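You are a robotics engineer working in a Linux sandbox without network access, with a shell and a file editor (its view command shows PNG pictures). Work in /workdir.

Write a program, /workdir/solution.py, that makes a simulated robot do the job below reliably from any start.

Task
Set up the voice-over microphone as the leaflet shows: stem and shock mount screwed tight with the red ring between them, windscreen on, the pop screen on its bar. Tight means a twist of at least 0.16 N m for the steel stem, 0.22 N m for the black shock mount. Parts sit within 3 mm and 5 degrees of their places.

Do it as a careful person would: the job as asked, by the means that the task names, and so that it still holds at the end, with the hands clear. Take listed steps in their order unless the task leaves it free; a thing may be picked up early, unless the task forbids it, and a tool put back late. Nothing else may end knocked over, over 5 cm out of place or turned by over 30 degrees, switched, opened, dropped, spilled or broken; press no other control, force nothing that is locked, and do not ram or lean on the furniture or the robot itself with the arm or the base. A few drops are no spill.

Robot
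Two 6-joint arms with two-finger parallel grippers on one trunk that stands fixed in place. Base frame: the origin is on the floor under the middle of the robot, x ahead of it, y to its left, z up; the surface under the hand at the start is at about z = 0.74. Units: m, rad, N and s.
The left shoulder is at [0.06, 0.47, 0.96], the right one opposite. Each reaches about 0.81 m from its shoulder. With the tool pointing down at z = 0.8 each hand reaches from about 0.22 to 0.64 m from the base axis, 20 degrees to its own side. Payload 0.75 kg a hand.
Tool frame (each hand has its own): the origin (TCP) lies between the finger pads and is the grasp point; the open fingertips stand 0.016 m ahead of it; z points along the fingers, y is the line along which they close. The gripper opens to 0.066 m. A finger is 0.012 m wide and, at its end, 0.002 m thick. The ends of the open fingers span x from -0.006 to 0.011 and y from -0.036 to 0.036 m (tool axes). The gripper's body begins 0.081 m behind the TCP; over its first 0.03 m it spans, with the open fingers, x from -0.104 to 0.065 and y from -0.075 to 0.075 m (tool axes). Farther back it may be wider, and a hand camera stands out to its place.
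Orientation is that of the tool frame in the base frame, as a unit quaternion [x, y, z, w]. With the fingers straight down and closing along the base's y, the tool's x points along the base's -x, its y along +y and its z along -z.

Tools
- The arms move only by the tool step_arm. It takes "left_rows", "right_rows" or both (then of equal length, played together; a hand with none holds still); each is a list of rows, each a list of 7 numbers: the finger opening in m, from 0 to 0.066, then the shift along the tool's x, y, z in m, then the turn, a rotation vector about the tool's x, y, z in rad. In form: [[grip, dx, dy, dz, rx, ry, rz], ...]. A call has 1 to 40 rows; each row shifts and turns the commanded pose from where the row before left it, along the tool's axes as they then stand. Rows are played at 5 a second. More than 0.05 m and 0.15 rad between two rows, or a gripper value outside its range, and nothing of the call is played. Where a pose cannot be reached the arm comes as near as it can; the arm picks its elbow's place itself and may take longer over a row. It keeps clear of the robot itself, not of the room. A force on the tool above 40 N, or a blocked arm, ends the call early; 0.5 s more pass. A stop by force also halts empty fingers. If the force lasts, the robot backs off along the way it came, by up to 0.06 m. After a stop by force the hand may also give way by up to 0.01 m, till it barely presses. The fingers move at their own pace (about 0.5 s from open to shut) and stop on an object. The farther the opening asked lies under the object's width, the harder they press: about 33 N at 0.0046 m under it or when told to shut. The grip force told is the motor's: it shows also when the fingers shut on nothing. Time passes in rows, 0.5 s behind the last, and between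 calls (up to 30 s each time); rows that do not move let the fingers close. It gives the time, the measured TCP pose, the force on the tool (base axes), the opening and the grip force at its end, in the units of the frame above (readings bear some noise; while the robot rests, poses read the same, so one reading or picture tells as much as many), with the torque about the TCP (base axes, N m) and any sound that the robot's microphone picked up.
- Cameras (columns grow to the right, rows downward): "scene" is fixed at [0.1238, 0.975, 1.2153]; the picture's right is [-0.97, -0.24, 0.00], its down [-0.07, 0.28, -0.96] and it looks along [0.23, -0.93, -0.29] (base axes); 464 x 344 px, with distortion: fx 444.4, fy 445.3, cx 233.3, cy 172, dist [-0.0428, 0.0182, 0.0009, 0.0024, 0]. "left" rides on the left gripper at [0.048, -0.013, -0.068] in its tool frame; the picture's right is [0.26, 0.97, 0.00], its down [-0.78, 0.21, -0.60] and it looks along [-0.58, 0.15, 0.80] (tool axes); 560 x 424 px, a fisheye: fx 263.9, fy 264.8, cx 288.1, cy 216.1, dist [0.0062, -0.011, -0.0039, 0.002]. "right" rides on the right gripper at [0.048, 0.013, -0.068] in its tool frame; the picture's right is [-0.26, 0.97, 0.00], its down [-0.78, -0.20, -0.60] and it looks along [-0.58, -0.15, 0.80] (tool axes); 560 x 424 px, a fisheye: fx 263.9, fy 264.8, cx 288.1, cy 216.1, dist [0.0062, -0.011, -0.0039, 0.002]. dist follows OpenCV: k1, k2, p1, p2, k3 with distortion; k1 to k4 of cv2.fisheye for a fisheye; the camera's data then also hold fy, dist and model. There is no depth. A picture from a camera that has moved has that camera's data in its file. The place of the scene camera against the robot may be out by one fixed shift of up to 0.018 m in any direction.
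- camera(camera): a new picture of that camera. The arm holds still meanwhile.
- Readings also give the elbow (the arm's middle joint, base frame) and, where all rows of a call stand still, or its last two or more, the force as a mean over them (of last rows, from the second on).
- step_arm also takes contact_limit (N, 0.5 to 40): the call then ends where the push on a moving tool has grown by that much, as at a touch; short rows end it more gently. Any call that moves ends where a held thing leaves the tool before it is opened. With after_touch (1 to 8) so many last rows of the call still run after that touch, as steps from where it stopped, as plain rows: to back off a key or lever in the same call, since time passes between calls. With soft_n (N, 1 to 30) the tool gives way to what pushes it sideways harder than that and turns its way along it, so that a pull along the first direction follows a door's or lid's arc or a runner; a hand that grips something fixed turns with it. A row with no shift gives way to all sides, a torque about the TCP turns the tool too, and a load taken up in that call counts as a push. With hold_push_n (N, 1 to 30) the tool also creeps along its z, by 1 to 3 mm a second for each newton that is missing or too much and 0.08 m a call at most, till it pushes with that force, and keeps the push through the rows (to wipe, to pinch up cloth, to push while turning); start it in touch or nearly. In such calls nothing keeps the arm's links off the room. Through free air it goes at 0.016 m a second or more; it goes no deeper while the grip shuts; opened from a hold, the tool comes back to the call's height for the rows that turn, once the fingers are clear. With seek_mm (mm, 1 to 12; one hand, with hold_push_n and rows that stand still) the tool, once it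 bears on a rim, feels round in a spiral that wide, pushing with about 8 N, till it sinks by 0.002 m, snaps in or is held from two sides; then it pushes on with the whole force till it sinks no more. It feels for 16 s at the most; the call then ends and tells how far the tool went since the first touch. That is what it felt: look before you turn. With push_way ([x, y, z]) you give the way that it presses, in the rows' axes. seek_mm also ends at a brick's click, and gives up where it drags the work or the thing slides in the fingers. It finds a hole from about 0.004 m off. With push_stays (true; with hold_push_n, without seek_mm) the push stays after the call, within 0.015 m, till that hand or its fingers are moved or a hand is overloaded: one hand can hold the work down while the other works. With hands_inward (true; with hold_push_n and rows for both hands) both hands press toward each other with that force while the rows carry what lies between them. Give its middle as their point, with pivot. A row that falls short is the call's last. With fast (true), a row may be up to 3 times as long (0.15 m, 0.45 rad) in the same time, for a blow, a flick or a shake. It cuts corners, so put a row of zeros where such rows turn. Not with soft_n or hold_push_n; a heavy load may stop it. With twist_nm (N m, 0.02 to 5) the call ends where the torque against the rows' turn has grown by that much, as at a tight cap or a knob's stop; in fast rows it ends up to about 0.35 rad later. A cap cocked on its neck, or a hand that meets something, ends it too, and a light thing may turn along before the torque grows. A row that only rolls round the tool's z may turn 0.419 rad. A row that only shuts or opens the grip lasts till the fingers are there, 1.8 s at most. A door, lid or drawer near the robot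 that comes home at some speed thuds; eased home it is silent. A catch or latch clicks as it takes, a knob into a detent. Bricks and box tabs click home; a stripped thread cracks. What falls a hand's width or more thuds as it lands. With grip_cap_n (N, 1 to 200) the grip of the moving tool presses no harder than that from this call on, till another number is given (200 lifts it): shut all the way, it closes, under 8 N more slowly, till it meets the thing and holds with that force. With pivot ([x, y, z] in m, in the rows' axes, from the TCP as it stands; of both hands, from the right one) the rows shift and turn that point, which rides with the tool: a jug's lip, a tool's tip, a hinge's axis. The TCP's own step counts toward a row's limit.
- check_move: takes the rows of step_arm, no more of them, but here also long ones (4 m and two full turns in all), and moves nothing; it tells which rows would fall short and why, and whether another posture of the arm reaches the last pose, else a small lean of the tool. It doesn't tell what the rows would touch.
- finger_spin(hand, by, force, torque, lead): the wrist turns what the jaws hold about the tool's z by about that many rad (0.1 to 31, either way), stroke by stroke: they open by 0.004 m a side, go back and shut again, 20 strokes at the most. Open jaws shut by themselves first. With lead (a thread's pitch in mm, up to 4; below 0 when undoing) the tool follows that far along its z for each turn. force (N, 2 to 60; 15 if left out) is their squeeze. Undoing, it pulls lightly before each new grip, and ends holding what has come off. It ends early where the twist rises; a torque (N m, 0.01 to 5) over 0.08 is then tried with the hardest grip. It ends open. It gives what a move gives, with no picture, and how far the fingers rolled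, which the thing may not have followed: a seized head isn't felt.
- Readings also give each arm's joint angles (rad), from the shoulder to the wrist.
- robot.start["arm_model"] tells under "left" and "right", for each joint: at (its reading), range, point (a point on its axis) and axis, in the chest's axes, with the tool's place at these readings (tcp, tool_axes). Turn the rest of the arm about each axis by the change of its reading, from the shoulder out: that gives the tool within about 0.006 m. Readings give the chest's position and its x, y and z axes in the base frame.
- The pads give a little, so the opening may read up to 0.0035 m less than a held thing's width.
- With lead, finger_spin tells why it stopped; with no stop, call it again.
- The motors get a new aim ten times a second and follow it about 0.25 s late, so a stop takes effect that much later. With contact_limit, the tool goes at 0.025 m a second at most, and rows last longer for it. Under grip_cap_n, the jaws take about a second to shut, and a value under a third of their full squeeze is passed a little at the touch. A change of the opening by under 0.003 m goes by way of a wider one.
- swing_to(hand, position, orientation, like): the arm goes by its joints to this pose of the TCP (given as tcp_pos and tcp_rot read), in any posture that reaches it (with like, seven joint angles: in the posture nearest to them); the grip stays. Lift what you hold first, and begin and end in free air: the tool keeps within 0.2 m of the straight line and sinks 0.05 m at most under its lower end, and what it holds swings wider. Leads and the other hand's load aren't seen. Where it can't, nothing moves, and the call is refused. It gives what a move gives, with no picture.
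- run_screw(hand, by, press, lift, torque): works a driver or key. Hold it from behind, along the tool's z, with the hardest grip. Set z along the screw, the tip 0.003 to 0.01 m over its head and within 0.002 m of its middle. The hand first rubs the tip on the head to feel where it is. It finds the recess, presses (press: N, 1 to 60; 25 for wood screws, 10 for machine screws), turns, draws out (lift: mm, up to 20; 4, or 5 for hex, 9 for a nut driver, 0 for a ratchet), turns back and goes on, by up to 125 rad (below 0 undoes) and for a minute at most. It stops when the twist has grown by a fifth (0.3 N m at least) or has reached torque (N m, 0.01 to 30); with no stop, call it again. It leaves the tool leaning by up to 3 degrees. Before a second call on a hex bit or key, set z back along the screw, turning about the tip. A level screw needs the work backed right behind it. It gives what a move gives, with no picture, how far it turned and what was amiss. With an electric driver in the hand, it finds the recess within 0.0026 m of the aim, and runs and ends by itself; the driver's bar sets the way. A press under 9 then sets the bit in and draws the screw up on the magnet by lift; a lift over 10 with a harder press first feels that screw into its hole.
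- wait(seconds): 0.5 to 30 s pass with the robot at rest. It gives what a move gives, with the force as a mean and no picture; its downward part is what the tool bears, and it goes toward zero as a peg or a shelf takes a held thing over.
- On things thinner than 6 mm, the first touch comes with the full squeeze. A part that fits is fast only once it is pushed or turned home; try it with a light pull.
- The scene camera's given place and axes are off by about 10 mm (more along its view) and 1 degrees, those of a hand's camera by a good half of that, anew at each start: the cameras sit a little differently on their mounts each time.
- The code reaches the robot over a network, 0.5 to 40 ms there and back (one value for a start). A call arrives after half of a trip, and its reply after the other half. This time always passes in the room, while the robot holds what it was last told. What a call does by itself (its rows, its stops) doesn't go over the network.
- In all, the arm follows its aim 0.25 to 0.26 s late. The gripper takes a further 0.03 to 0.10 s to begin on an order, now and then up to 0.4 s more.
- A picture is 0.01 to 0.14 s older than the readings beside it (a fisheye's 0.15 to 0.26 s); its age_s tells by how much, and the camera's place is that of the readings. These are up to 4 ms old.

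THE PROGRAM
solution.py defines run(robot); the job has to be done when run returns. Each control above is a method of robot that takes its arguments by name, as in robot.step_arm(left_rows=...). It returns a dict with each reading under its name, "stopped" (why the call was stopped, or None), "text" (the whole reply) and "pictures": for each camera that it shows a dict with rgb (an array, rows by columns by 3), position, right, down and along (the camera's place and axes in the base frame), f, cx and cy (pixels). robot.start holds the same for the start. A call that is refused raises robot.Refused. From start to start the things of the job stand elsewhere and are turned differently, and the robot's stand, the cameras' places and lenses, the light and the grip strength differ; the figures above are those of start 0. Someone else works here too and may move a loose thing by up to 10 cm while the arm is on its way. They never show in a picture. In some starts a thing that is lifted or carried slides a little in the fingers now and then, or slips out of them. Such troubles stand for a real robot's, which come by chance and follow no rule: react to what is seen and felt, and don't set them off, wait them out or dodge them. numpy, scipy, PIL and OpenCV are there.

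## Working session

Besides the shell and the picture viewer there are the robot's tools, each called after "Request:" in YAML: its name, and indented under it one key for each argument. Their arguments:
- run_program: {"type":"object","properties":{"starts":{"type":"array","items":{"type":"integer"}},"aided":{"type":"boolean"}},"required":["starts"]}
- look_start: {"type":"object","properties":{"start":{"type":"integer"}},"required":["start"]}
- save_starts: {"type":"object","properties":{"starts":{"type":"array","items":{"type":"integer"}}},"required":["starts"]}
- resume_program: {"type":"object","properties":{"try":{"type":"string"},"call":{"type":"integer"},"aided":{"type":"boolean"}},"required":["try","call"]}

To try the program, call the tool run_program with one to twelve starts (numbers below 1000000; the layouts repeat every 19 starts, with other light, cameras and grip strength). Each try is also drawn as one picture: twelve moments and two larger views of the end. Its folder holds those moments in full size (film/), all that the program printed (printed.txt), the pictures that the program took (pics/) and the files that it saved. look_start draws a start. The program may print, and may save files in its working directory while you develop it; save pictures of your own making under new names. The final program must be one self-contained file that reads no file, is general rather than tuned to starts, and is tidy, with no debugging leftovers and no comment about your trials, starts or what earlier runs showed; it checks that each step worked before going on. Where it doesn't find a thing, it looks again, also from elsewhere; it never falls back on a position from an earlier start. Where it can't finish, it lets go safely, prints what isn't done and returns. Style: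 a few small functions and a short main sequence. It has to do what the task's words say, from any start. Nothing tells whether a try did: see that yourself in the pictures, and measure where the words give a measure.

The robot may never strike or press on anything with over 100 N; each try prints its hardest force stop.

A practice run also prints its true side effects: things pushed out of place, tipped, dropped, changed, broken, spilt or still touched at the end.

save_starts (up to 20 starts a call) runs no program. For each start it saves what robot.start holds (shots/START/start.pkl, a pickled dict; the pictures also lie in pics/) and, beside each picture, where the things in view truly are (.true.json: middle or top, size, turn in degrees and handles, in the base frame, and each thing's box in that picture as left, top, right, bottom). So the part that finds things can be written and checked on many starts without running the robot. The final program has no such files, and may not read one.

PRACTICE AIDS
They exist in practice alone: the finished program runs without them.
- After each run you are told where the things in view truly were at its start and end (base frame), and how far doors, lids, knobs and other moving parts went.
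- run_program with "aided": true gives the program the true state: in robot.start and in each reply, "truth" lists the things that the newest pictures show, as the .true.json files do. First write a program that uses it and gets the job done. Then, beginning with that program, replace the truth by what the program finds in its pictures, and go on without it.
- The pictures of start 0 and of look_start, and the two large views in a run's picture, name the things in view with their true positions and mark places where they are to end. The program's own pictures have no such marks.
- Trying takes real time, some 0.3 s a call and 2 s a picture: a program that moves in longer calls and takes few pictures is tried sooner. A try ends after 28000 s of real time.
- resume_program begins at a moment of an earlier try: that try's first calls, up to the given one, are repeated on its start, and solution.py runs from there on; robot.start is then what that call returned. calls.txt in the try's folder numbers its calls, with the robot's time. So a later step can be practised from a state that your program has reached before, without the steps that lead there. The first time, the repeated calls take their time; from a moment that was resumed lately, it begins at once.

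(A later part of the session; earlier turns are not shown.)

```bash
cd /workdir && sed -n 620,1165p solution.py
```

```text
    """The two hands and what they know about the parts."""

    def __init__(self, robot):
        self.hands = [Hand(robot, "left"), Hand(robot, "right")]
        self.parts, self.random = kit(), np.random.default_rng(0)

    def solids(self, without=None):
        parts = [part for part in self.parts if not without or part.name != without.name]
        return FOOT + HOLDERS + [solid for part in parts for solid in part.solids]

    def doubt_foot(self):
        for hand in self.hands:
            hand.calibration.doubt_foot()

    def partner(self, hand):
        return next(other for other in self.hands if other is not hand)

    def look(self, hand):
        """Takes a picture and places the hand by the firm things in it."""
        view, other = hand.picture(), self.partner(hand)
        view.mask_fingers(hand.mount, hand.width)
        if not other.parked:
            view.mask_fingers(inv(other.tool) @ hand.tool @ hand.mount, other.width)
        firm = FOOT + [s for part in self.parts if part.seated and part.thread for s in part.solids]
        rest = [s for part in self.parts if not (part.seated and part.thread) for s in part.solids]
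        correct = functools.partial(hand.calibration.correct, hand.mount, view)
        hand.calibration.arrive(hand.q)
        foot = correct(firm, HOLDERS + rest, on_foot=True)
        board = correct([BOARD] + HOLDERS, firm + rest, on_foot=False)
        if foot.share <= 0.7 < board.share:
            foot = correct(firm, HOLDERS + rest, on_foot=True)
        if foot.count > 100 and foot.share < 0.35:
            raise Failed("the foot is not seen where it should be")
        view.camera, view.sure = hand.tool @ hand.mount, max(foot.share, board.share) > 0.7
        return view

    def views(self):
        return [self.look(hand) for hand in self.hands if not hand.parked]

    def follow(self, hand):
        """Places a load anew in the fingers. It may have crept, swung or slid down, if that fits clearly better."""
        part, views, best = hand.load, self.views(), None
        overhang = part.top - (inv(hand.hold) @ PINCH)[2, 3]
        spreads = [1, 1, 1, 8, 15, 8], [3, 1, 3, 12, 70, 12], [8, 1, 8, 30, 250, 12]
        for drop, spread in itertools.product(np.arange(0, np.clip(overhang, 0.01, 0.07), 0.007), spreads):
            fit = self.fit(views, part, shift(z=-drop) @ hand.tool @ hand.hold, spread, hand.tool @ PINCH)
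            if not best or (fit.share > 0.6 and fit.merit > best.merit + 0.07):
                best = fit
        if best.share < 0.67:
            raise Failed(f"the {part.name} is not seen as it should lie in the fingers")
        hand.hold, part.place = inv(hand.tool) @ best.place, best.place

    def confirm(self, part, doubt):
        """Makes sure that a loose part is still within some mm of where it was seen, and places it more exactly."""
        fit = self.fit(self.views(), part, part.place, [doubt, doubt, 0.2, 0, 0, 5 * doubt])
        if fit.share < 0.55:
            raise Failed(f"the {part.name} is no longer where it was")
        part.place = fit.place

    def fit(self, views, part, place, spread, frame=None):
        """Fits a part near a place, from which it may be off by `spread` (mm, mrad) about its middle or a frame."""
        frame = pose(p=(place @ part.middle)[:3, 3]) if frame is None else frame
        shape, others = placed(part.shape, inv(frame) @ place), placed(self.solids(part), inv(frame))
        sights = [(view, lambda eye: outline(shape, eye, others), inv(view.camera) @ frame) for view in views]
        fit = Fit(sights, np.diag(spread)[:, np.array(spread) > 0] / 1000)
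        fit.place = frame @ fit.change @ inv(frame) @ place
        return fit


def floor(spots):
    """The height of what lies under these spots."""
    return np.max([np.where((abs(spots) < solid.hi[:2]).all(1), solid.hi[2], -1) for solid in FLOORS], axis=0)


def rests(part, leans, step):
    """The poses in which a part rests on level ground with its middle over the origin, a step of degrees apart."""
    for about_x, about_y in leans:
        tipped = turn("x", np.radians(about_x)) @ turn("y", np.radians(about_y))
        reach = 180 if abs(tipped[2, 2]) < 0.9 else 0 if part.round else 90
        for yaw in range(-reach, reach + 1, step):
            T = turn("z", np.radians(yaw)) @ tipped @ inv(part.middle)
            yield shift(z=-at(T, part.points)[:, 2].min()) @ T


def likely_places(bench, views, part, colour, tiles, leans):
    """The free places, within squares of 8 cm, at which the views look most like the part."""
    places, scores = [], []
    for corner, rest in itertools.product(tiles, rests(part, leans, 6 if len(leans) > 1 else 15)):
        spots = corner + grid(*[np.arange(20) * 0.004] * 2)
        spots = np.c_[spots, floor(spots)]
        poses = np.tile(rest, (len(spots), 1, 1))
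        poses[:, :3, 3] += spots
        score = 0
        for view in views:
            E = outline(part.shape, at(inv(poses[210]), view.camera[:3, 3])[0])
            score += scan(view, colour, E[::1 + len(E) // 40], inv(view.camera) @ poses, 2.7)
        room = np.min([solid.distance(spots + [0, 0, 0.012]) for solid in bench.solids(part)], axis=0)
        places.append(poses)
        scores.append(score * (room > 0.005))
    places, scores = np.concatenate(places), np.concatenate(scores)
    for _ in range(8 + 8 * len(leans)):
        best = places[scores.argmax()]
        scores[length(places[:, :3, 3] - best[:3, 3]) < 0.018] = 0
        yield best


def guesses(bench, views, part):
    """Groups of places to try: where the part was or belongs, standing anywhere, or fallen near where it was."""
    holder = {"microphone": [MIC_HOLDER], "bar": [BAR_HOLDER]}.get(part.name, [])
    yield holder if part.last_seen is None else [part.last_seen, *holder, shift(z=part.thread) @ part.seat]
    yield likely_places(bench, views, part, part.colour, 0.08 * grid(range(-2, 2), range(-4, 5)) - [0.04, 0], [(0, 0)])
    if part.last_seen is not None:
        tiles = 0.08 * grid(range(-2, 2), range(-2, 2)) + part.last_seen[:2, 3]
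        yield likely_places(bench, views, part, "any", tiles, [(0, 0), *part.lying])


def locate(bench, views, part):
    """A part's place in the views, level or propped on something. None if it is not seen."""
    best, found = 0.6, None
    for places in guesses(bench, views, part):
        for guess, propped in itertools.product(places, (0, 1)):
            fit = bench.fit(views, part, guess, [5, 5, 8 * propped, 100 * propped, 100 * propped, 100])
            share = fit.share * fit.count / (fit.count + 15) - 0.06 * propped
            if share > best:
                best, found = share, fit.place
            if best > 0.88 and lean(found) < 20:
                break
        if best > 0.78:
            break
    return found


# ---------------------------------------------------------------- ways

# The gripper behind its fingers, as balls (x, y, z, radius) in the tool's frame.
BODY = np.array([[55, 13, -78, 20], [55, -13, -78, 20], [-85, 0, -117, 32], [-45, 0, -125, 25],
                 *([0, y, -97, 23] for y in range(-54, 55, 18)),
                 *([0, 0, z, 40] for z in range(-210, -129, 27))]) / 1000
TILTS = range(0, 61, 10)


def fingers(width):
    """Both fingers as balls."""
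    balls = []
    for z in np.r_[0.015, 0.010, 0.004, np.arange(-0.004, -0.08, -0.011)]:
        x0, x1, y0, y1 = (np.interp(-z, -FINGER_SLICES[:, 4], c) for c in FINGER_SLICES.T[:4])
        r, y = (y1 - y0) / 2, (y0 + y1 + width) / 2
        balls.append(grid(np.linspace(x0 + r, x1 - r, 3), [y, -y], [z], [r]))
    return np.vstack(balls)


def clearance(poses, balls, solids):
    points, radii = at(np.array(poses), balls[:, :3]).reshape(-1, 3), np.tile(balls[:, 3], len(poses))
    return min((solid.distance(points) - radii).min() for solid in solids)


def squeeze(room, wanted):
    """A cost that is nil with the wanted room and grows steeply toward none."""
    return np.sum(np.maximum(wanted / np.maximum(room, wanted / 1000) - 1, 0))


def cheapest(options):
    return min(options, key=lambda option: option[0])


def strain(hand, T):
    """How near a pose brings the arm to being stretched, to a straight wrist or to a joint's end."""
    q = hand.calibration.joints(T)
    room = np.r_[8 * (1.24 - q[1]), q[2] - 0.5, 3 - q[2], 2.95 - abs(q[[3, 5]]), q[4] - 0.12, 2.15 - q[4]]
    return squeeze(room, 0.4) + abs(q[5]) / 4


def crowding(bench, hand, poses, part):
    """How near the open hand comes to things in these poses, where it is to handle a part."""
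    others = bench.solids(part) + [LEAFLET, ROBOT_STAND.moved(hand.calibration.base)]
    close, balls = part.solids + FLOORS, fingers(opening(part))
    return (squeeze(clearance(poses, BODY, others + close), 0.02) + squeeze(clearance(poses, balls, others), 0.008)
            + squeeze(clearance(poses[:1], balls, close), 0.0005))


def grasp(part, heading, tilt):
    """The tool's pose in a part's frame."""
    return shift(z=part.height) @ stance(heading, tilt) @ shift(z=part.deeper) @ inv(PAD)


def opening(part):
    return min(np.mean(part.widths) + 0.02, OPEN)


def behind(T):
    """The pose from which the open hand goes in to a grasp, and to which it withdraws."""
    return shift(z=0.015) @ T @ shift(z=-0.025)


def grip_pose(part, grip):
    """The tool's pose on a part, raised a little if the fingertips would touch what the part lies on."""
    T = part.place @ grip
    return shift(z=np.clip(0.0006 - clearance([T], fingers(opening(part)), FLOORS), 0, 0.0055)) @ T


def grasp_cost(bench, hand, part, grip):
    T = part.place @ grip
    cost = max(strain(hand, T), strain(hand, shift(z=0.07) @ T)) + (180 - lean(T)) / 60 + 5 * abs(T[2, 1])
    if cost > 50 or lean(T) < 85:
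        return np.inf
    T = grip_pose(part, grip)
    return cost + crowding(bench, hand, [T] + [shift(z=0.025 * i) @ behind(T) for i in range(7)], part)


def grasps(bench, part, place, tilts):
    """The costs of the grasps that a part allows at a place, by hand, heading and tilt."""
    part, headings = replace(part, place=place), range(-180, 180, 15 if part.round else 90)
    costs = {(hand, *angles): grasp_cost(bench, hand, part, grasp(part, *angles))
             for hand, *angles in itertools.product(bench.hands, headings, tilts)}
    return {option: cost for option, cost in costs.items() if cost < 50}


def transfer(part, takes, put):
    """The best way to move a part with one grasp: cost, hand, grasp, and the part's place turned to suit it."""
    ways = [(np.inf, None, None, part.place)]
    for place, take in takes:
        for hand, a, tilt in take:
            ways += [(take[hand, a, tilt] + put[hand, b, tilt] + abs(a - b) / 200 * (lean(place) < 20),
                      hand, grasp(part, b, tilt), place @ turn("z", np.radians(a - b)))
                     for b in (range(-180, 180, 15) if part.round else [a]) if (hand, b, tilt) in put]
    return cheapest(ways)


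def stopovers(bench, part):
    """The clear places on the board where a part can be stood."""
    return [T for T in CLEARINGS
            if part.round and all(solid.distance(at(T, part.points)).min() > 0.01 for solid in bench.solids(part))]


def plan_move(bench, part):
    """The hand, the grasp and the end of a part's next move: its seat, or a stopover if that is easier."""
    places, tilts = [part.place], TILTS
    if lean(part.place) > 20:
        flips = "xyz" if part.reversible else "" if part.round else "z"
        places += [part.place @ part.middle @ turn(axis, np.pi) @ inv(part.middle) for axis in flips]
        tilts = range(0, 91, 10)
    takes, put = [(T, grasps(bench, part, T, tilts)) for T in places], grasps(bench, part, part.seat, tilts)
    options = [(*transfer(part, takes, put), part.seat)]
    for stop in stopovers(bench, part) if options[0][0] > 4 else ():
        there = grasps(bench, part, stop, tilts)
        cost, *way = transfer(part, takes, there)
        options.append((cost + transfer(part, [(stop, there)], put)[0] + 0.5, *way, stop))
    _, hand, grip, part.place, end = cheapest(options)
    if not hand:
        raise Failed(f"no hand can get at the {part.name}")
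    return hand, grip, end


def travel(bench, hand, goal):
    """Goes up, across at the least height that is clear, and down to the goal."""
    start, balls = hand.tool, np.vstack([BODY, fingers(hand.width)])
    if hand.load:
        corners = at(hand.hold, hand.load.points[::4])
        balls = np.vstack([balls, np.c_[corners, np.zeros(len(corners))]])
    solids, ways = bench.solids(hand.load) + [BOARD, LEAFLET], []
    for level in min(start[2, 3], goal[2, 3]) + np.arange(0, 0.36, 0.02):
        A, B = (shift(z=max(level - T[2, 3], 0)) @ T for T in (start, goal))
        a, b = hand.calibration.joints(A), hand.calibration.joints(B)
        n = int(max(length((B - A)[:3, 3]) / 0.024, abs(b - a).max() / 0.1)) + 2
        way = [pose(hand.calibration.tool(q)[:3, :3], p)
               for q, p in zip(np.linspace(a, b, n), np.linspace(A[:3, 3], B[:3, 3], n))]
        cost = squeeze(clearance(way, balls, solids), 0.025) + min(max(strain(hand, T) for T in way) / 20, 5)
        ways.append((cost + 3 * level, way))
        if cost == 0:
            break
    cost, way = cheapest(ways)
    if cost > 10:
        raise Failed(f"the {hand.side} hand's way is blocked")
    hand.move(*way, goal, learn=0.4)


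# ---------------------------------------------------------------- skills

PITCH = 0.00125     # of both threads
STRIDE = 15         # degrees between the poses of a screwing stroke


def park(bench, hand):
    if not hand.parked:
        travel(bench, hand, hand.calibration.base @ hand.rest)


def bring(bench, hand, goal):
    """Sends the other hand aside and this one to the goal."""
    park(bench, bench.partner(hand))
    travel(bench, hand, goal)


def wake(bench, hand):
    """Finds a hand's camera on its fingers, and the board under the hand, from one place or another."""
    told = hand.mount
    for x, y, heading in ((0.38, 0.14, -25), (0.4, 0.19, -5), (0.3, 0.08, -50), (0.45, 0.22, -40)):
        with contextlib.suppress(Failed):
            hand.move(shift(x, y * hand.outward - 0.04, 0.28) @ stance(heading * hand.outward, -5), learn=0.3)
            views, widths = [], []
            for width in (0.045, OPEN):
                hand.set_grip(width)
                views.append(hand.picture())
                widths.append(hand.width)
            hand.mount = find_mount(views, widths, told)
            views[1].mask_fingers(hand.mount, hand.width)
            hand.calibration = Calibration(hand.chain, *find_board(hand, views[1]))
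            if bench.look(hand).sure:
                return
        hand.calibration = Calibration(hand.chain, 0, 0, 0)
    raise Failed("the parts board is not found")


def viewpoint(bench, hand, x, y, heading, tilt):
    """A free pose within easy reach, near the wanted one, from which a hand looks at a spot."""
    options = []
    for swing, more, height in itertools.product((-30, 0, 30), (0, 10, 20, 30), (0.22, 0.28, 0.34)):
        T = shift(x, y) @ stance(heading + swing, tilt + more) @ shift(z=-height / np.cos(np.radians(tilt + more)))
        room = clearance([T], np.vstack([BODY, fingers(OPEN)]), bench.solids() + [LEAFLET])
        options.append((strain(hand, T) + squeeze(room, 0.04) + abs(swing) / 60 + more / 30 + 8 * height, T))
    return cheapest(options)[1]


def survey(bench):
    """Looks over the board from several sides, each time from others, and finds all parts that are not fitted yet."""
    views = []
    for hand in bench.hands:
        hand.grip = OPEN
        for sight in ([-0.05, 0.14, -10, 0], [0.03, 0.16, 25, 10], [-0.03, 0.1, -70, 20]):
            x, y, heading, tilt = sight + bench.random.uniform(-1, 1, 4) * [0.02, 0.03, 15, 0]
            bring(bench, hand, viewpoint(bench, hand, x, y * hand.outward, heading * hand.outward, tilt))
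            views.append(bench.look(hand))
    for part in bench.parts[::-1]:
        if not part.seated:
            part.lose()
            part.place = locate(bench, views, part)


def home_in(hand, via, goal, tolerance, tip=np.eye(4), tries=6):
    """Repeats the same short way to the goal until the tip comes to rest within the tolerance."""
    for _ in range(tries):
        hand.move(via, goal, step=0.007, learn=0.55)
        miss = ((hand.tool - goal) @ tip)[:3, 3]
        if length(miss * [1, 1, 0.6]) < tolerance:
            return True
    return False


def pick(bench, hand, part, grip):
    hand.grip = opening(part)
    bring(bench, hand, shift(z=0.03) @ behind(grip_pose(part, grip)))
    bench.confirm(part, 4)
    hand.move(behind(grip_pose(part, grip)), step=0.007)
    bench.confirm(part, 1)
    for _ in range(4):
        arrived = home_in(hand, behind(grip_pose(part, grip)), grip_pose(part, grip), 0.0015, tries=1)
        bench.confirm(part, 1)
        if arrived:
            break
    hand.shut(part)
    hand.load, hand.hold, hand.origin = part, inv(hand.tool) @ part.place, part.place


def lift(hand):
    hand.move(shift(z=0.05) @ hand.tool, step=0.006, learn=0.7)


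def over(hand, rise, aside=(0, 0), cant=(0, 0)):
    """The tool's pose that holds its load so far above its seat, upright or with its top canted aside."""
    return shift(*aside, rise) @ hand.load.seat @ twist([0, 0, 0, -cant[1], cant[0], 0]) @ inv(hand.hold)


def rise(hand):
    return (hand.tool @ hand.hold)[2, 3] - hand.load.seat[2, 3]


def enter(hand, aside):
    """Lowers the load on its seat's mouth and slides it lightly about; True if it sank in.

    A round part goes in a spiral, steered against the drift of the arm as it bears.
    A part with square edges is canted, so that one corner finds the opening first.
    """
    part, way = hand.load, np.array([1, -hand.outward])
    if part.round:
        cant, slide = (0, 0), [0.0003 * max(i - 2, 0) * np.array([np.cos(i), np.sin(i)]) for i in range(9)]
    else:
        cant, end = (0.07 * way, 0.0035) if part.name == "bar" else (-0.1 * way, 0.009)
        slide = way * np.vstack([np.linspace([-0.0025, -0.004], [end, end], 9), [0, 0]])
    home_in(hand, *(over(hand, part.depth + z, aside + slide[0], cant) for z in (0.02, 0.004)), 0.0015, hand.hold, 3)
    drift = np.zeros(2)
    for spot in aside + slide:
        hand.move(over(hand, min(rise(hand), part.depth + 0.001) - 0.0035, spot - drift, cant), step=0.0025)
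        if rise(hand) < part.depth - (0.003 if part.thread else 0.004):
            return True
        if part.round:
            drift = np.clip(drift + 0.5 * ((part.place - part.seat)[:2, 3] - spot), -0.002, 0.002)
    return False


def feed(hand):
    """Lowers the load step by step until it bears."""
    reach = 0.004
    while reach < 0.007 and rise(hand) > -0.006:
        before = rise(hand)
        hand.move(over(hand, before - reach), step=0.003, angle=0.03)
        reach = 0.004 if rise(hand) < before - 0.0015 else reach + 0.002


def settle(hand):
    """Takes the push off a load that bears, and brings it back to the middle of its seat's play."""
    bottom = rise(hand)
    if not hand.load.thread:
        home_in(hand, over(hand, bottom + 0.006), over(hand, bottom + 0.0005), 0.0012, hand.hold, 4)


def watch(bench, hand, part):
    """Takes an idle hand's camera to where it sees a part's seat from the side."""
    travel(bench, hand, viewpoint(bench, hand, part.seat[0, 3], 0.03 * hand.outward, -80 * hand.outward, 40))


def insert(bench, hand):
    """Lifts the load, carries it to its seat and lowers it in, under the eyes of both cameras."""
    part = hand.load
    lift(hand)
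    bring(bench, hand, over(hand, part.depth + 0.04))
    watch(bench, bench.partner(hand), part)
    for aside in np.vstack([np.zeros((3, 2)), grid((-0.001, 0.001), (-0.001, 0.001)), np.zeros((2, 2))]):
        bench.follow(hand)
        if enter(hand, aside):
            feed(hand)
            bench.follow(hand)
            if part.sits(0.008, 8, below=0.006):
                return
        hand.move(shift(z=part.depth + 0.025 - rise(hand)) @ hand.tool, step=0.005, learn=0.5)
        bench.doubt_foot()
    raise Failed(f"the {part.name} does not go into its seat")


def release(hand, width):
    hand.load = None
    hand.move(hand.tool)
    hand.set_grip(width)
    hand.move(behind(hand.tool), step=0.008)


def set_down(bench, hand, place):
    """Leaves a hand's load somewhere else than in its seat."""
    part, hand.load = hand.load, replace(hand.load, seat=place)
    part.place = place
    bring(bench, hand, over(hand, part.depth + 0.025))
    enter(hand, np.zeros(2))
    feed(hand)
    release(hand, opening(part))


def clear_hands(bench):
    """Lets go and takes both hands back to where they wait, as far as that works."""
    for hand in sorted(bench.hands, key=lambda hand: hand.parked):
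        with contextlib.suppress(Failed):
            if hand.load:
                set_down(bench, hand, hand.origin)
        with contextlib.suppress(Failed):
            if not hand.parked:
                release(hand, max(hand.grip, hand.width + 0.02 * (hand.grip == 0)))
                hand.move(shift(z=max(0.2 - hand.tool[2, 3], 0)) @ hand.tool, learn=0.5)
        with contextlib.suppress(Failed):
            park(bench, hand)


def inspect(bench, part):
    """Makes sure that a part that was let go stands on its seat, and gives its height above it."""
    guess = shift(z=np.clip(part.place[2, 3] - part.seat[2, 3], 0, part.thread)) @ part.seat
    fit = bench.fit(bench.views(), part, guess, [0.3, 0.3, 1.5, 2, 2, 0] if part.thread else [2, 2, 2, 20, 20, 20])
    part.place = fit.place
    if fit.share < 0.55 or not part.sits():
        raise Failed(f"the {part.name} is not seen on its seat")
    return part.place[2, 3] - part.seat[2, 3]


def put_on(bench, part):
    """Takes a part to its seat and lets it go. One that only leans in its seat is set upright there."""
    hand, grip, end = plan_move(bench, part)
    pick(bench, hand, part, grip)
    if end is not part.seat:
        lift(hand)
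        set_down(bench, hand, end)
        return put_on(bench, part)
    if part.sits(0.012, 8) and not part.thread:
        watch(bench, bench.partner(hand), part)
        bench.follow(hand)
    else:
        insert(bench, hand)
    settle(hand)
    release(hand, opening(part))
    bench.doubt_foot()
    inspect(bench, part)


def plan_strokes(bench, part):
    """The hand that screws a part down, and the poses of its clockwise stroke."""
    options = []
    for hand, tilt in itertools.product(bench.hands, TILTS):
        poses = [part.seat @ shift(z=part.knurl) @ stance(a, tilt) @ inv(PAD) for a in range(-135, 136, STRIDE)]
        costs = [strain(hand, T) + crowding(bench, hand, [T, behind(T)], part) for T in poses]
        options += [(max(costs[i:j + 1]) + tilt / 60 + 8 / (j - i), hand, poses[i:j + 1][::-1])
                    for j in range(len(costs)) for i in range(max(j - 10, 0), j)]
    _, hand, arc = cheapest(options)
    return hand, arc


def torque(hand, part):
    """The torque on the hand about a part's axis."""
    lever = (hand.tool - part.seat)[:3, 3]
    return (hand.reply[hand.side + "_wrist_torque"] + np.cross(lever, hand.reply[hand.side + "_force"]))[2]


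def feel_stroke(hand, part, arc):
    """Turns along the arc in small steps and yields the torque after each."""
    for T in [T for A, B in zip(arc, arc[1:]) for T in between(A, B, 1, 0.07)]:
        hand.move(T, onward=True)
        yield torque(hand, part)


def snug(hand, part, arc, idle):
    """Turns until the part resists with its torque for a long way or with far more; False if it does not."""
    felt = [0] * 10
    for twisted, friction in zip(feel_stroke(hand, part, arc), idle):
        felt.append(twisted - friction)
        if felt[-1] > 0.45 or np.mean(felt[-10:]) > part.torque:
            return True
    return False


def tighten(bench, part):
    """Screws a part down stroke by stroke, until it lies on its seat and has proved tight twice.

    The strokes are quick only while both the pictures and the count of turns tell that thread is left.
    """
    hand, arc = plan_strokes(bench, part)
    hand.grip = opening(part)
    bring(bench, hand, behind(arc[0]))
    gap = inspect(bench, part)
    left, firm = min(gap, part.thread) if gap > 0.003 else 0, 0
    hand.move(shift(z=left) @ arc[0], step=0.007, learn=0.4)
    idle = list(feel_stroke(hand, part, [shift(z=left) @ T for T in arc]))
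    for _ in range(30):
```

```bash
cd /workdir && cat dev/hooks.py; cat dev/plantest.py; cat dev/lib.py; cat dev/mkdrop.sh; cat mk.sh final.sh; cat dev/drop_base.py; cat dev/srch3.py
```

```text
# ---- dev hooks
import pickle as _pk, traceback as _tb, sys as _sys, time as _time
np.set_printoptions(linewidth=200, suppress=True)
_LOG = {'calls': [], 'fits': [], 'cases': [], 'npic': 0}
_OUT = open('dbg.txt', 'w')
def dbg(*a):
    print(f"[{len(_LOG['calls'])} p{_LOG['npic']-1} {_LOG.get('t', 0):.0f}s]", *a, file=_OUT, flush=True)
class _Proxy:
    def __init__(s, r): s._r = r; s.start = r.start; s.Refused = r.Refused
    def __getattr__(s, n):
        def f(**kw):
            r = getattr(s._r, n)(**kw)
            _LOG['npic'] += len(r.get('pictures', {})); _LOG['t'] = r.get('time_s', _LOG.get('t', 0))
            _LOG['calls'].append((n, kw, {k: v for k, v in r.items() if k != 'pictures'}))
            TRUE.update({t['name']: t for t in r.get('truth', [])})
            extra = [l for l in r['text'].split('\n') if not l.startswith(('time_s', 'left_', 'right_', 'chest', 'taken', 'stops so far')) and 'joints allow' not in l]
            if extra: dbg('  <<', n, ' | '.join(extra)[:400])
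            return r
        return f
_fit0 = Fit.__init__
def _fit(self, sights, spread):
    _fit0(self, sights, spread)
    if _sys._getframe(2).f_code.co_name == 'locate': return
    fr = _sys._getframe(1); tag = fr.f_code.co_name + ':' + getattr(fr.f_locals.get('part'), 'name', '')
    for view, edges, guess in sights:
        T = guess @ self.change
        _LOG['fits'].append(dict(pic=getattr(view, 'idx', -1), tag=tag, T=T, E=edges(inv(T)[:3, 3]).astype(np.float32), guess=guess, spread=spread, share=self.share, free=np.packbits(view.free)))
    dbg(f'  fit {tag} share {self.share:.2f} n {self.count} m {self.merit:.2f} |u| {length(self.u):.1f} d', (spread @ self.u * 1e3).round(1))
Fit.__init__ = _fit
_view0 = View.__init__
def _view(self, *a):
    _view0(self, *a); self.idx = _LOG['npic'] - 1
View.__init__ = _view
def mm(T): return np.r_[(T[:3, 3] * 1e3).round(2), np.degrees(untwist(T)[3:]).round(2)]
_run0 = run
def run(robot):
    try:
        _run0(_Proxy(robot))
    except BaseException:
        dbg(_tb.format_exc()); raise
    finally:
        dbg('cpu', _time.process_time()); _pk.dump(_LOG, open('log.pkl', 'wb'))
def case(bench, hand, views):
    _LOG['cases'].append(dict(views=[(v.idx, v.camera, np.packbits(v.free)) for v in views], tool=hand.tool, hold=hand.hold, name=hand.load.name, side=hand.side,
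                              places=[p.place for p in bench.parts], truth=truth(None, hand.load.name), foot=truth(None, 'foot')))
from lib import *
import lib
log=[]; lib.dbg=lambda *a: log.append(a); lib.mm=lambda T: (T[:3,3]*1e3).round()
r=type('R',(),{})(); r.start=pickle.load(open('../shots/1/start.pkl','rb'))
home={'stem':(-.07,.11),'ring':(-.07,.19),'shock mount':(.045,.15),'microphone':(.06,-.115),'windscreen':(.05,-.195),'bar':(-.07,-.11),'pop screen':(-.06,-.185)}
def mk(o):
    B=Bench(r)
    for H in B.hands: H.calibration=Calibration(H.chain,o[0],o[1],0)
    for p in B.parts: p.place=shift(*home[p.name])
    return B
def normal(o):
    B=mk(o); out=[]; t0=time.time()
    for p in B.parts:
        try: plan_move(B,p); l=log[-1]; out.append(f"{l[1][:4]} {l[3][0]}{l[4][:2]}{l[2]}".replace(', ',','))
        except Failed as e: out.append(str(e))
        p.place=p.seat
    return f"{o} "+' | '.join(out)+f' {time.time()-t0:.0f}s'
def fallen(o):
    out=[]
    for name,spot,al in (('shock mount',(.04,.128),60),):
        B=mk(o); i=list(home).index(name); part=B.parts[i]; s=''
        for p in B.parts[:i]: p.place=p.seat
        for T in list(rests(part,[(0,al)],30))[:-1]:
            part.place=shift(*spot)@T
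            try: plan_move(B,part); s+=f"{log[-1][2]:3.0f}{log[-1][3][0]}{log[-1][4][0]:<2}"
            except Failed: s+='  -   '
        out.append(s)
    return f"{o[0]:.3f} {o[1]:+.2f} "+' | '.join(out)
from multiprocessing import Pool
if __name__=='__main__':
  with Pool(2) as p:
    for o in p.imap(eval(sys.argv[1]),[(x,y) for x in (.365,.465,.515) for y in (-.13,-.08,.02)]): print(o)
import glob,pickle,json,sys,time
for _f in sorted(glob.glob('/workdir/src/[a-y]_*.py')): exec(compile(open(_f).read(),_f,'exec'))
from show import *
np.set_printoptions(linewidth=200,suppress=True)
def overlay(view,TE,sc=1.5,mask=True):
    im=gam(np.clip(view.rgb[:,:,::-1],0,255))
    if mask: im[cv2.morphologyEx(view.free,cv2.MORPH_GRADIENT,np.ones((2,2)))>0]=(255,0,255)
    im=cv2.resize(im,None,fx=sc,fy=sc,interpolation=cv2.INTER_CUBIC)
    for (T,E),col in zip(TE,[(0,255,0),(0,255,255),(255,255,0),(0,0,255),(255,0,0)]*3):
        for p in view.project(at(T,E[:,:3])): cv2.circle(im,tuple((((p+.5)*sc-.5)*16).astype(int).tolist()),12,col,-1,cv2.LINE_AA,4)
    return im[::-1,::-1].copy()
def toolpose(d,side): return pose(Rotation.from_quat(d[side+'_tcp_rot']).as_matrix(),d[side+'_tcp_pos'])
#!/bin/bash
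# mkdrop.sh "python lines"
cd /workdir; (cat src/z_main.py; sed -n '/# ---- forced drops/,$p' dev/drop_base.py; echo "$1") > dev/t9.py; ./mk.sh dev/t9.py
#!/bin/bash
# mk.sh [main file] : dev build with hooks
cd /workdir; cat src/[a-y]_*.py dev/common.py ${1:-src/z_main.py} dev/hooks.py > solution.py; python3 -m py_compile solution.py
#!/bin/bash
cd /workdir; cat src/[a-z]_*.py | grep -vE "^\s*(dbg|st|case)\(" | sed -E "s/; st\(.*$//" > solution.py; python3 -m py_compile solution.py; grep -nE "dbg|truth|\bst\(|\bmm\(" solution.py; wc -l solution.py
# ---------------------------------------------------------------- the job

def assemble(bench, part):
    """Fits one part. After any trouble it clears the hands, looks again and starts over."""
    for attempt in range(6):
        try:
            if attempt or any(other.place is None for other in bench.parts):
                survey(bench)
            if part.place is None:
                raise Failed(f"the {part.name} is not found")
            if not part.sits():
                put_on(bench, part)
            if part.thread:
                tighten(bench, part)
            part.place, part.seated = part.seat, True
            return print(f"The {part.name} is fitted.")
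        except Failed as trouble:
            dbg('FAILED', trouble)
            print(f"Trouble: {trouble}.")
            clear_hands(bench)
    raise Failed(f"the {part.name} could not be fitted")


def run(robot):
    bench = Bench(robot)
    try:
        for hand in bench.hands:
            hand.swing(hand.rest)
        for hand in bench.hands:
            wake(bench, hand)
            park(bench, hand)
        for part in bench.parts:
            assemble(bench, part)
    except (Failed, robot.Refused) as trouble:
        print(f"Giving up: {trouble}.")
    clear_hands(bench)
    missing = [part.name for part in bench.parts if not part.seated]
    print("Not done: " + ", ".join(missing) + "." if missing else "The microphone is set up.")


# ---- forced drops (dev)
_st0, _dropped = st, set()
def st(H, tag, part):
    _st0(H, tag, part)
    if tag == 'lifted' and part.name in DROP and part.name not in _dropped:
        _dropped.add(part.name)
        rng = np.random.default_rng(int(abs(H.robot.start['left_tcp_pos'][0]) * 1e4) + len(_dropped))
        a = rng.uniform(0, 2 * np.pi); c = (H.tool @ H.hold @ part.middle)[:3, 3]
        H.move(shift(*c) @ twist([*(-0.1 * c[:2]), 0.015, TIP * np.cos(a), TIP * np.sin(a), 0]) @ shift(*-c) @ H.tool)
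        H.robot.step_arm(**{H.side + '_rows': [[min(H.width + 0.012, OPEN), 0, 0, 0, 0, 0, 0]] * 3})
        dbg('DROPPED', part.name)
from lib import *
import lib,re
log=[]; lib.dbg=lambda *a: log.append(a); lib.mm=lambda T: T
r=type('R',(),{})(); r.start=pickle.load(open('../shots/1/start.pkl','rb'))
home={'stem':(-.07,.11),'ring':(-.07,.19),'shock mount':(.045,.15),'microphone':(.06,-.115),'windscreen':(.05,-.195),'bar':(-.07,-.11),'pop screen':(-.06,-.185)}
def job(a):
    run,which=a.split(':'); P=pics(run); L=pickle.load(open(rundir(run)+'/log.pkl','rb'))
    found=[re.match(r"\[\d+ p(\d+) .*found ([a-z ]+) .*(\[\(.*)",l) for l in open(rundir(run)+'/dbg.txt') if '] found' in l]
    k=sorted({int(m[1]) for m in found})[int(which)]; tr={m[2]:eval(m[3])[0] for m in found if int(m[1])==k}; views=[]
    for i in range(k-5,k+1):
        v=View(P[i][2]); F=[f for f in L['fits'] if f['pic']==i and f['tag'].startswith('correct') and f['share']>.55]
        v.free=np.unpackbits(F[-1]['free']).reshape(v.free.shape); v.camera=inv(F[-1]['T']); views.append(v)
    B=Bench(r); out=[]
    for part in B.parts:
        if part.name not in tr: part.place=part.seat
        elif which!='0': part.last_seen=shift(*home[part.name],0.05)
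    for part in B.parts[::-1]:
        if part.name not in tr: continue
        log.clear(); t0=time.time(); part.place=T=locate(B,views,part); t=tr[part.name]; c=np.r_[t[0],np.mean(t[3])]
        err=lambda T:length((T@part.middle)[:3,3]*1e3-c)
        good=[(i,l[2]) for i,l in enumerate(log) if err(l[3])<6 and abs(lean(l[3])-t[2])<8]
        res='NONE' if T is None else f"e{err(T):.0f} t{lean(T):.0f}/{t[2]}"+(f" yaw{np.degrees(np.arctan2(T[1,2],T[0,2])):.0f}" if t[2]>20 else '')
        if T is None or err(T)>3 or t[2]>1 or len(log)>36: out.append(f"{part.name[:4]} {res} good{max([g[1] for g in good],default=0)}#{good[0][0] if good else '-'} top{sorted([float(l[2]) for l in log])[::-1][:5]} {time.time()-t0:.0f}s")
    return a+' '+'\n      '.join(out)
from multiprocessing import Pool
with Pool(2) as p:
    for o in p.imap(job,sys.argv[1:]): print(o)
```

View /workdir/runs/034_start405/film.png

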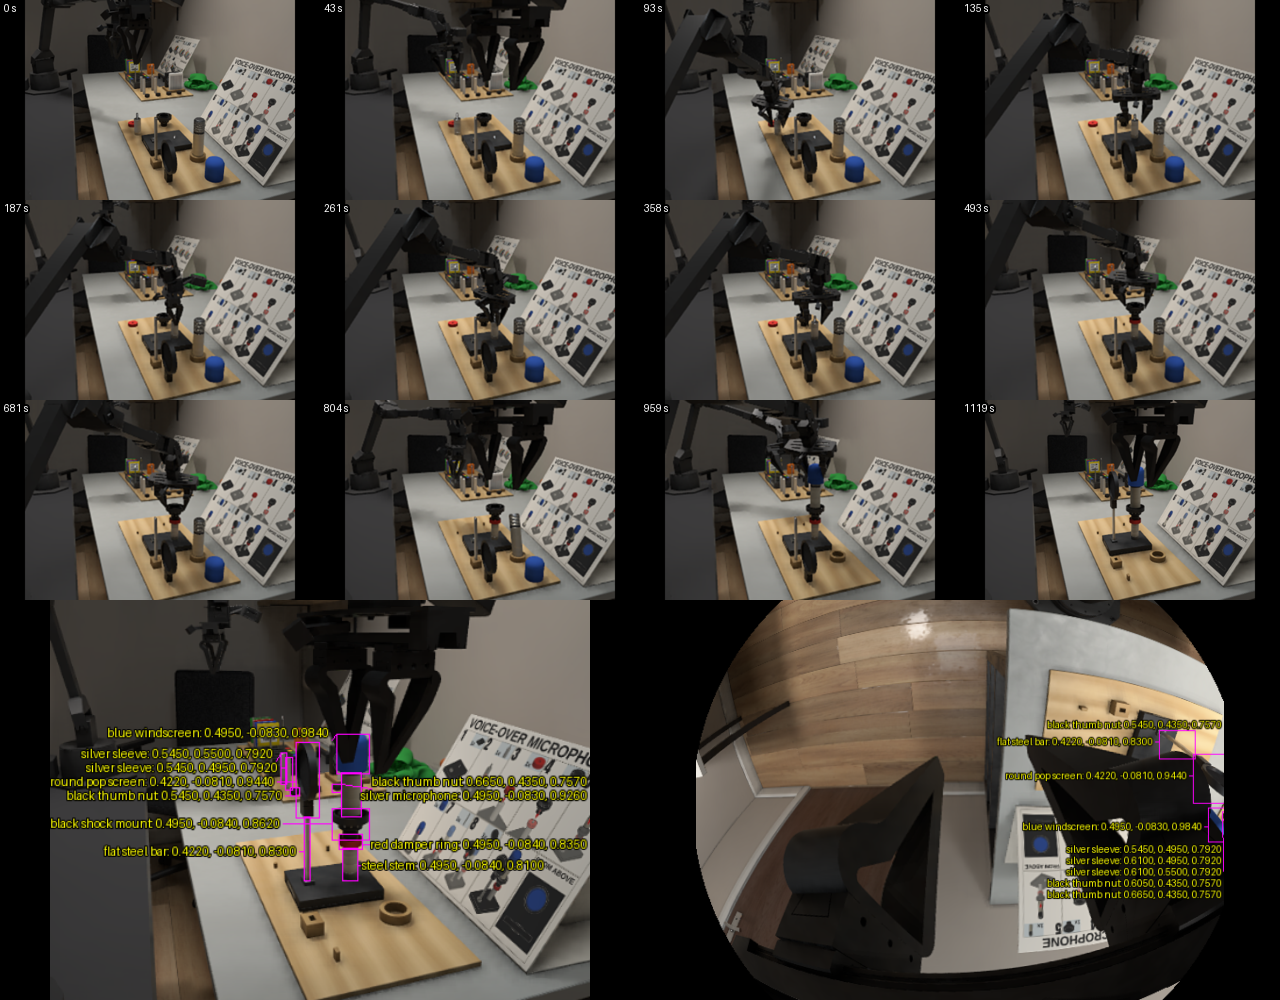

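```bash
cd /workdir && cp solution.py keep/solution34.py && cat dev/show.py && ls runs/034_start405/pics | grep png | tr '\n' ' ' && grep -n camera runs/034_start405/calls.txt | awk '{printf "%s:%s ", $1,$2}' | cut -c1-3000; nproc
```

```text
import sys,pickle,numpy as np,cv2,glob,json,os
def rundir(run):
    a=str(run).split('_'); return sorted(glob.glob(f'/workdir/runs/{int(a[0]):03d}_start'+(a[1] if len(a)>1 else '*')))[0]
def pics(run):
    out=[]
    for f in sorted(glob.glob(rundir(run)+'/pics/*.png'),key=lambda f:(int(os.path.basename(f).split('_')[0]),f)):
        n=os.path.basename(f)[:-4]
        if n.startswith('000'): continue
        p=json.load(open(f[:-4]+'.json')); p={k:(np.array(v) if isinstance(v,list) else v) for k,v in p.items()}
        p['rgb']=cv2.imread(f)[:,:,::-1].copy()
        out.append((n,n.split('_')[1],p))
    return out
def mosaic(ims,n):
    h=max(i.shape[0] for i in ims); w=max(i.shape[1] for i in ims)
    ims=[np.pad(i,((0,h-i.shape[0]),(0,w-i.shape[1]),(0,0))) for i in ims]
    while len(ims)%n: ims.append(ims[0]*0)
    return np.vstack([np.hstack(ims[i:i+n]) for i in range(0,len(ims),n)])
def gam(im,g=0.7): return (255*(im/255.)**g).astype(np.uint8)
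if __name__=='__main__':
    P=pics(sys.argv[1]); idx=eval(sys.argv[2]) if len(sys.argv)>2 and sys.argv[2]!='-' else range(len(P)); n=int(sys.argv[3]) if len(sys.argv)>3 else 3; sc=float(sys.argv[4]) if len(sys.argv)>4 else 1
    ims=[]
    for i in idx:
        t,c,p=P[i]; im=gam(p['rgb'][:,:,::-1])
        if c!='scene': im=im[::-1,::-1]
        im=cv2.resize(im,None,fx=sc,fy=sc,interpolation=cv2.INTER_CUBIC if sc>1 else cv2.INTER_AREA)
        cv2.putText(im,f'{i} {t}',(5,16),0,0.5,(0,255,255),1); ims.append(im)
    cv2.imwrite('/workdir/pics/v.png',mosaic(ims,n))
000_left.png 000_right.png 000_scene.png 007_left.png 010_left.png 013_left.png 019_right.png 022_right.png 025_right.png 030_left.png 033_left.png 037_left.png 042_right.png 046_right.png 050_right.png 054_right.png 057_right.png 061_right.png 065_right.png 073_left.png 075_right.png 084_left.png 086_right.png 092_left.png 094_right.png 099_right.png 142_right.png 150_right.png 158_right.png 166_right.png 174_right.png 182_right.png 190_right.png 197_right.png 233_right.png 269_right.png 305_right.png 337_right.png 351_right.png 355_right.png 358_right.png 362_right.png 365_right.png 368_right.png 375_left.png 377_right.png 390_left.png 392_right.png 398_left.png 401_right.png 405_left.png 408_left.png 411_left.png 418_left.png 420_right.png 431_left.png 433_right.png 439_left.png 441_right.png 445_right.png 486_right.png 494_right.png 501_right.png 509_right.png 516_right.png 523_right.png 531_right.png 538_right.png 577_right.png 616_right.png 645_right.png 652_right.png 656_right.png 659_right.png 662_right.png 665_right.png 677_left.png 680_left.png 683_left.png 687_right.png 690_right.png 694_right.png 703_left.png 706_left.png 709_left.png 713_right.png 716_right.png 719_right.png 723_right.png 726_right.png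 729_right.png 732_right.png 738_left.png 740_right.png 752_left.png 754_right.png 760_left.png 763_right.png 767_right.png 770_right.png 773_right.png 776_right.png 779_right.png 785_left.png 787_right.png 802_left.png 804_right.png 811_left.png 813_right.png 817_right.png 820_right.png 823_right.png 826_right.png 832_left.png 834_right.png 853_left.png 855_right.png 861_left.png 863_right.png 868_right.png 871_right.png 874_right.png 877_right.png 884_left.png 886_right.png 902_left.png 904_right.png 911_left.png 913_right.png 6:6:8.5 9:9:10.4 11:11:13.4 16:16:22.3 19:19:25.0 21:21:27.7 25:25:36.9 28:28:39.9 31:31:44.2 35:35:52.9 38:38:55.7 41:41:61.2 44:44:83.5 47:47:86.1 50:50:89.0 53:53:93.1 59:59:104.8 61:61:105.8 69:69:115.2 71:71:116.2 76:76:122.0 78:78:123.1 82:82:132.0 120:120:168.1 127:127:178.9 134:134:189.8 141:141:200.7 148:148:212.0 155:155:222.8 162:162:233.7 169:169:244.3 203:203:272.0 237:237:300.4 271:271:328.0 302:302:353.6 315:315:367.1 319:319:374.2 322:322:376.7 325:325:379.7 328:328:383.7 331:331:387.7 337:337:399.5 339:339:400.6 352:352:413.3 354:354:414.3 360:360:420.5 362:362:421.5 366:366:430.4 369:369:433.0 372:372:436.1 378:378:449.0 380:380:450.1 391:391:463.3 393:393:464.4 398:398:469.3 400:400:470.3 404:404:481.4 444:444:518.4 451:451:530.6 458:458:542.7 465:465:554.7 472:472:566.8 479:479:578.9 486:486:591.0 493:493:603.6 531:531:634.7 569:569:665.8 597:597:690.1 604:604:698.5 608:608:705.6 611:611:708.2 614:614:711.2 617:617:715.1 628:628:735.1 631:631:738.0 634:634:743.0 638:638:751.7 641:641:754.9 644:644:761.7 652:652:805.4 655:655:808.3 658:658:813.6 662:662:822.4 665:665:825.9 668:668:831.4 671:671:865.3 674:674:867.9 677:677:870.9 680:680:875.1 686:686:887.8 688:688:888.9 700:700:901.6 702:702:902.7 708:708:909.2 710:710:910.3 714:714:921.2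 717:717:923.8 720:720:926.8 723:723:930.9 726:726:935.0 732:732:948.4 734:734:949.4 748:748:963.8 750:750:964.9 757:757:971.8 759:759:972.9 763:763:983.0 766:766:985.6 769:769:988.6 772:772:992.6 778:778:1003.8 780:780:1005.1 798:798:1024.2 800:800:1025.4 806:806:1032.1 808:808:1033.4 813:813:1049.6 816:816:1052.2 819:819:1055.2 822:822:1059.3 828:828:1071.3 830:830:1072.6 846:846:1091.3 848:848:1092.5 855:855:1100.2 857:857:1101.5 
2
```

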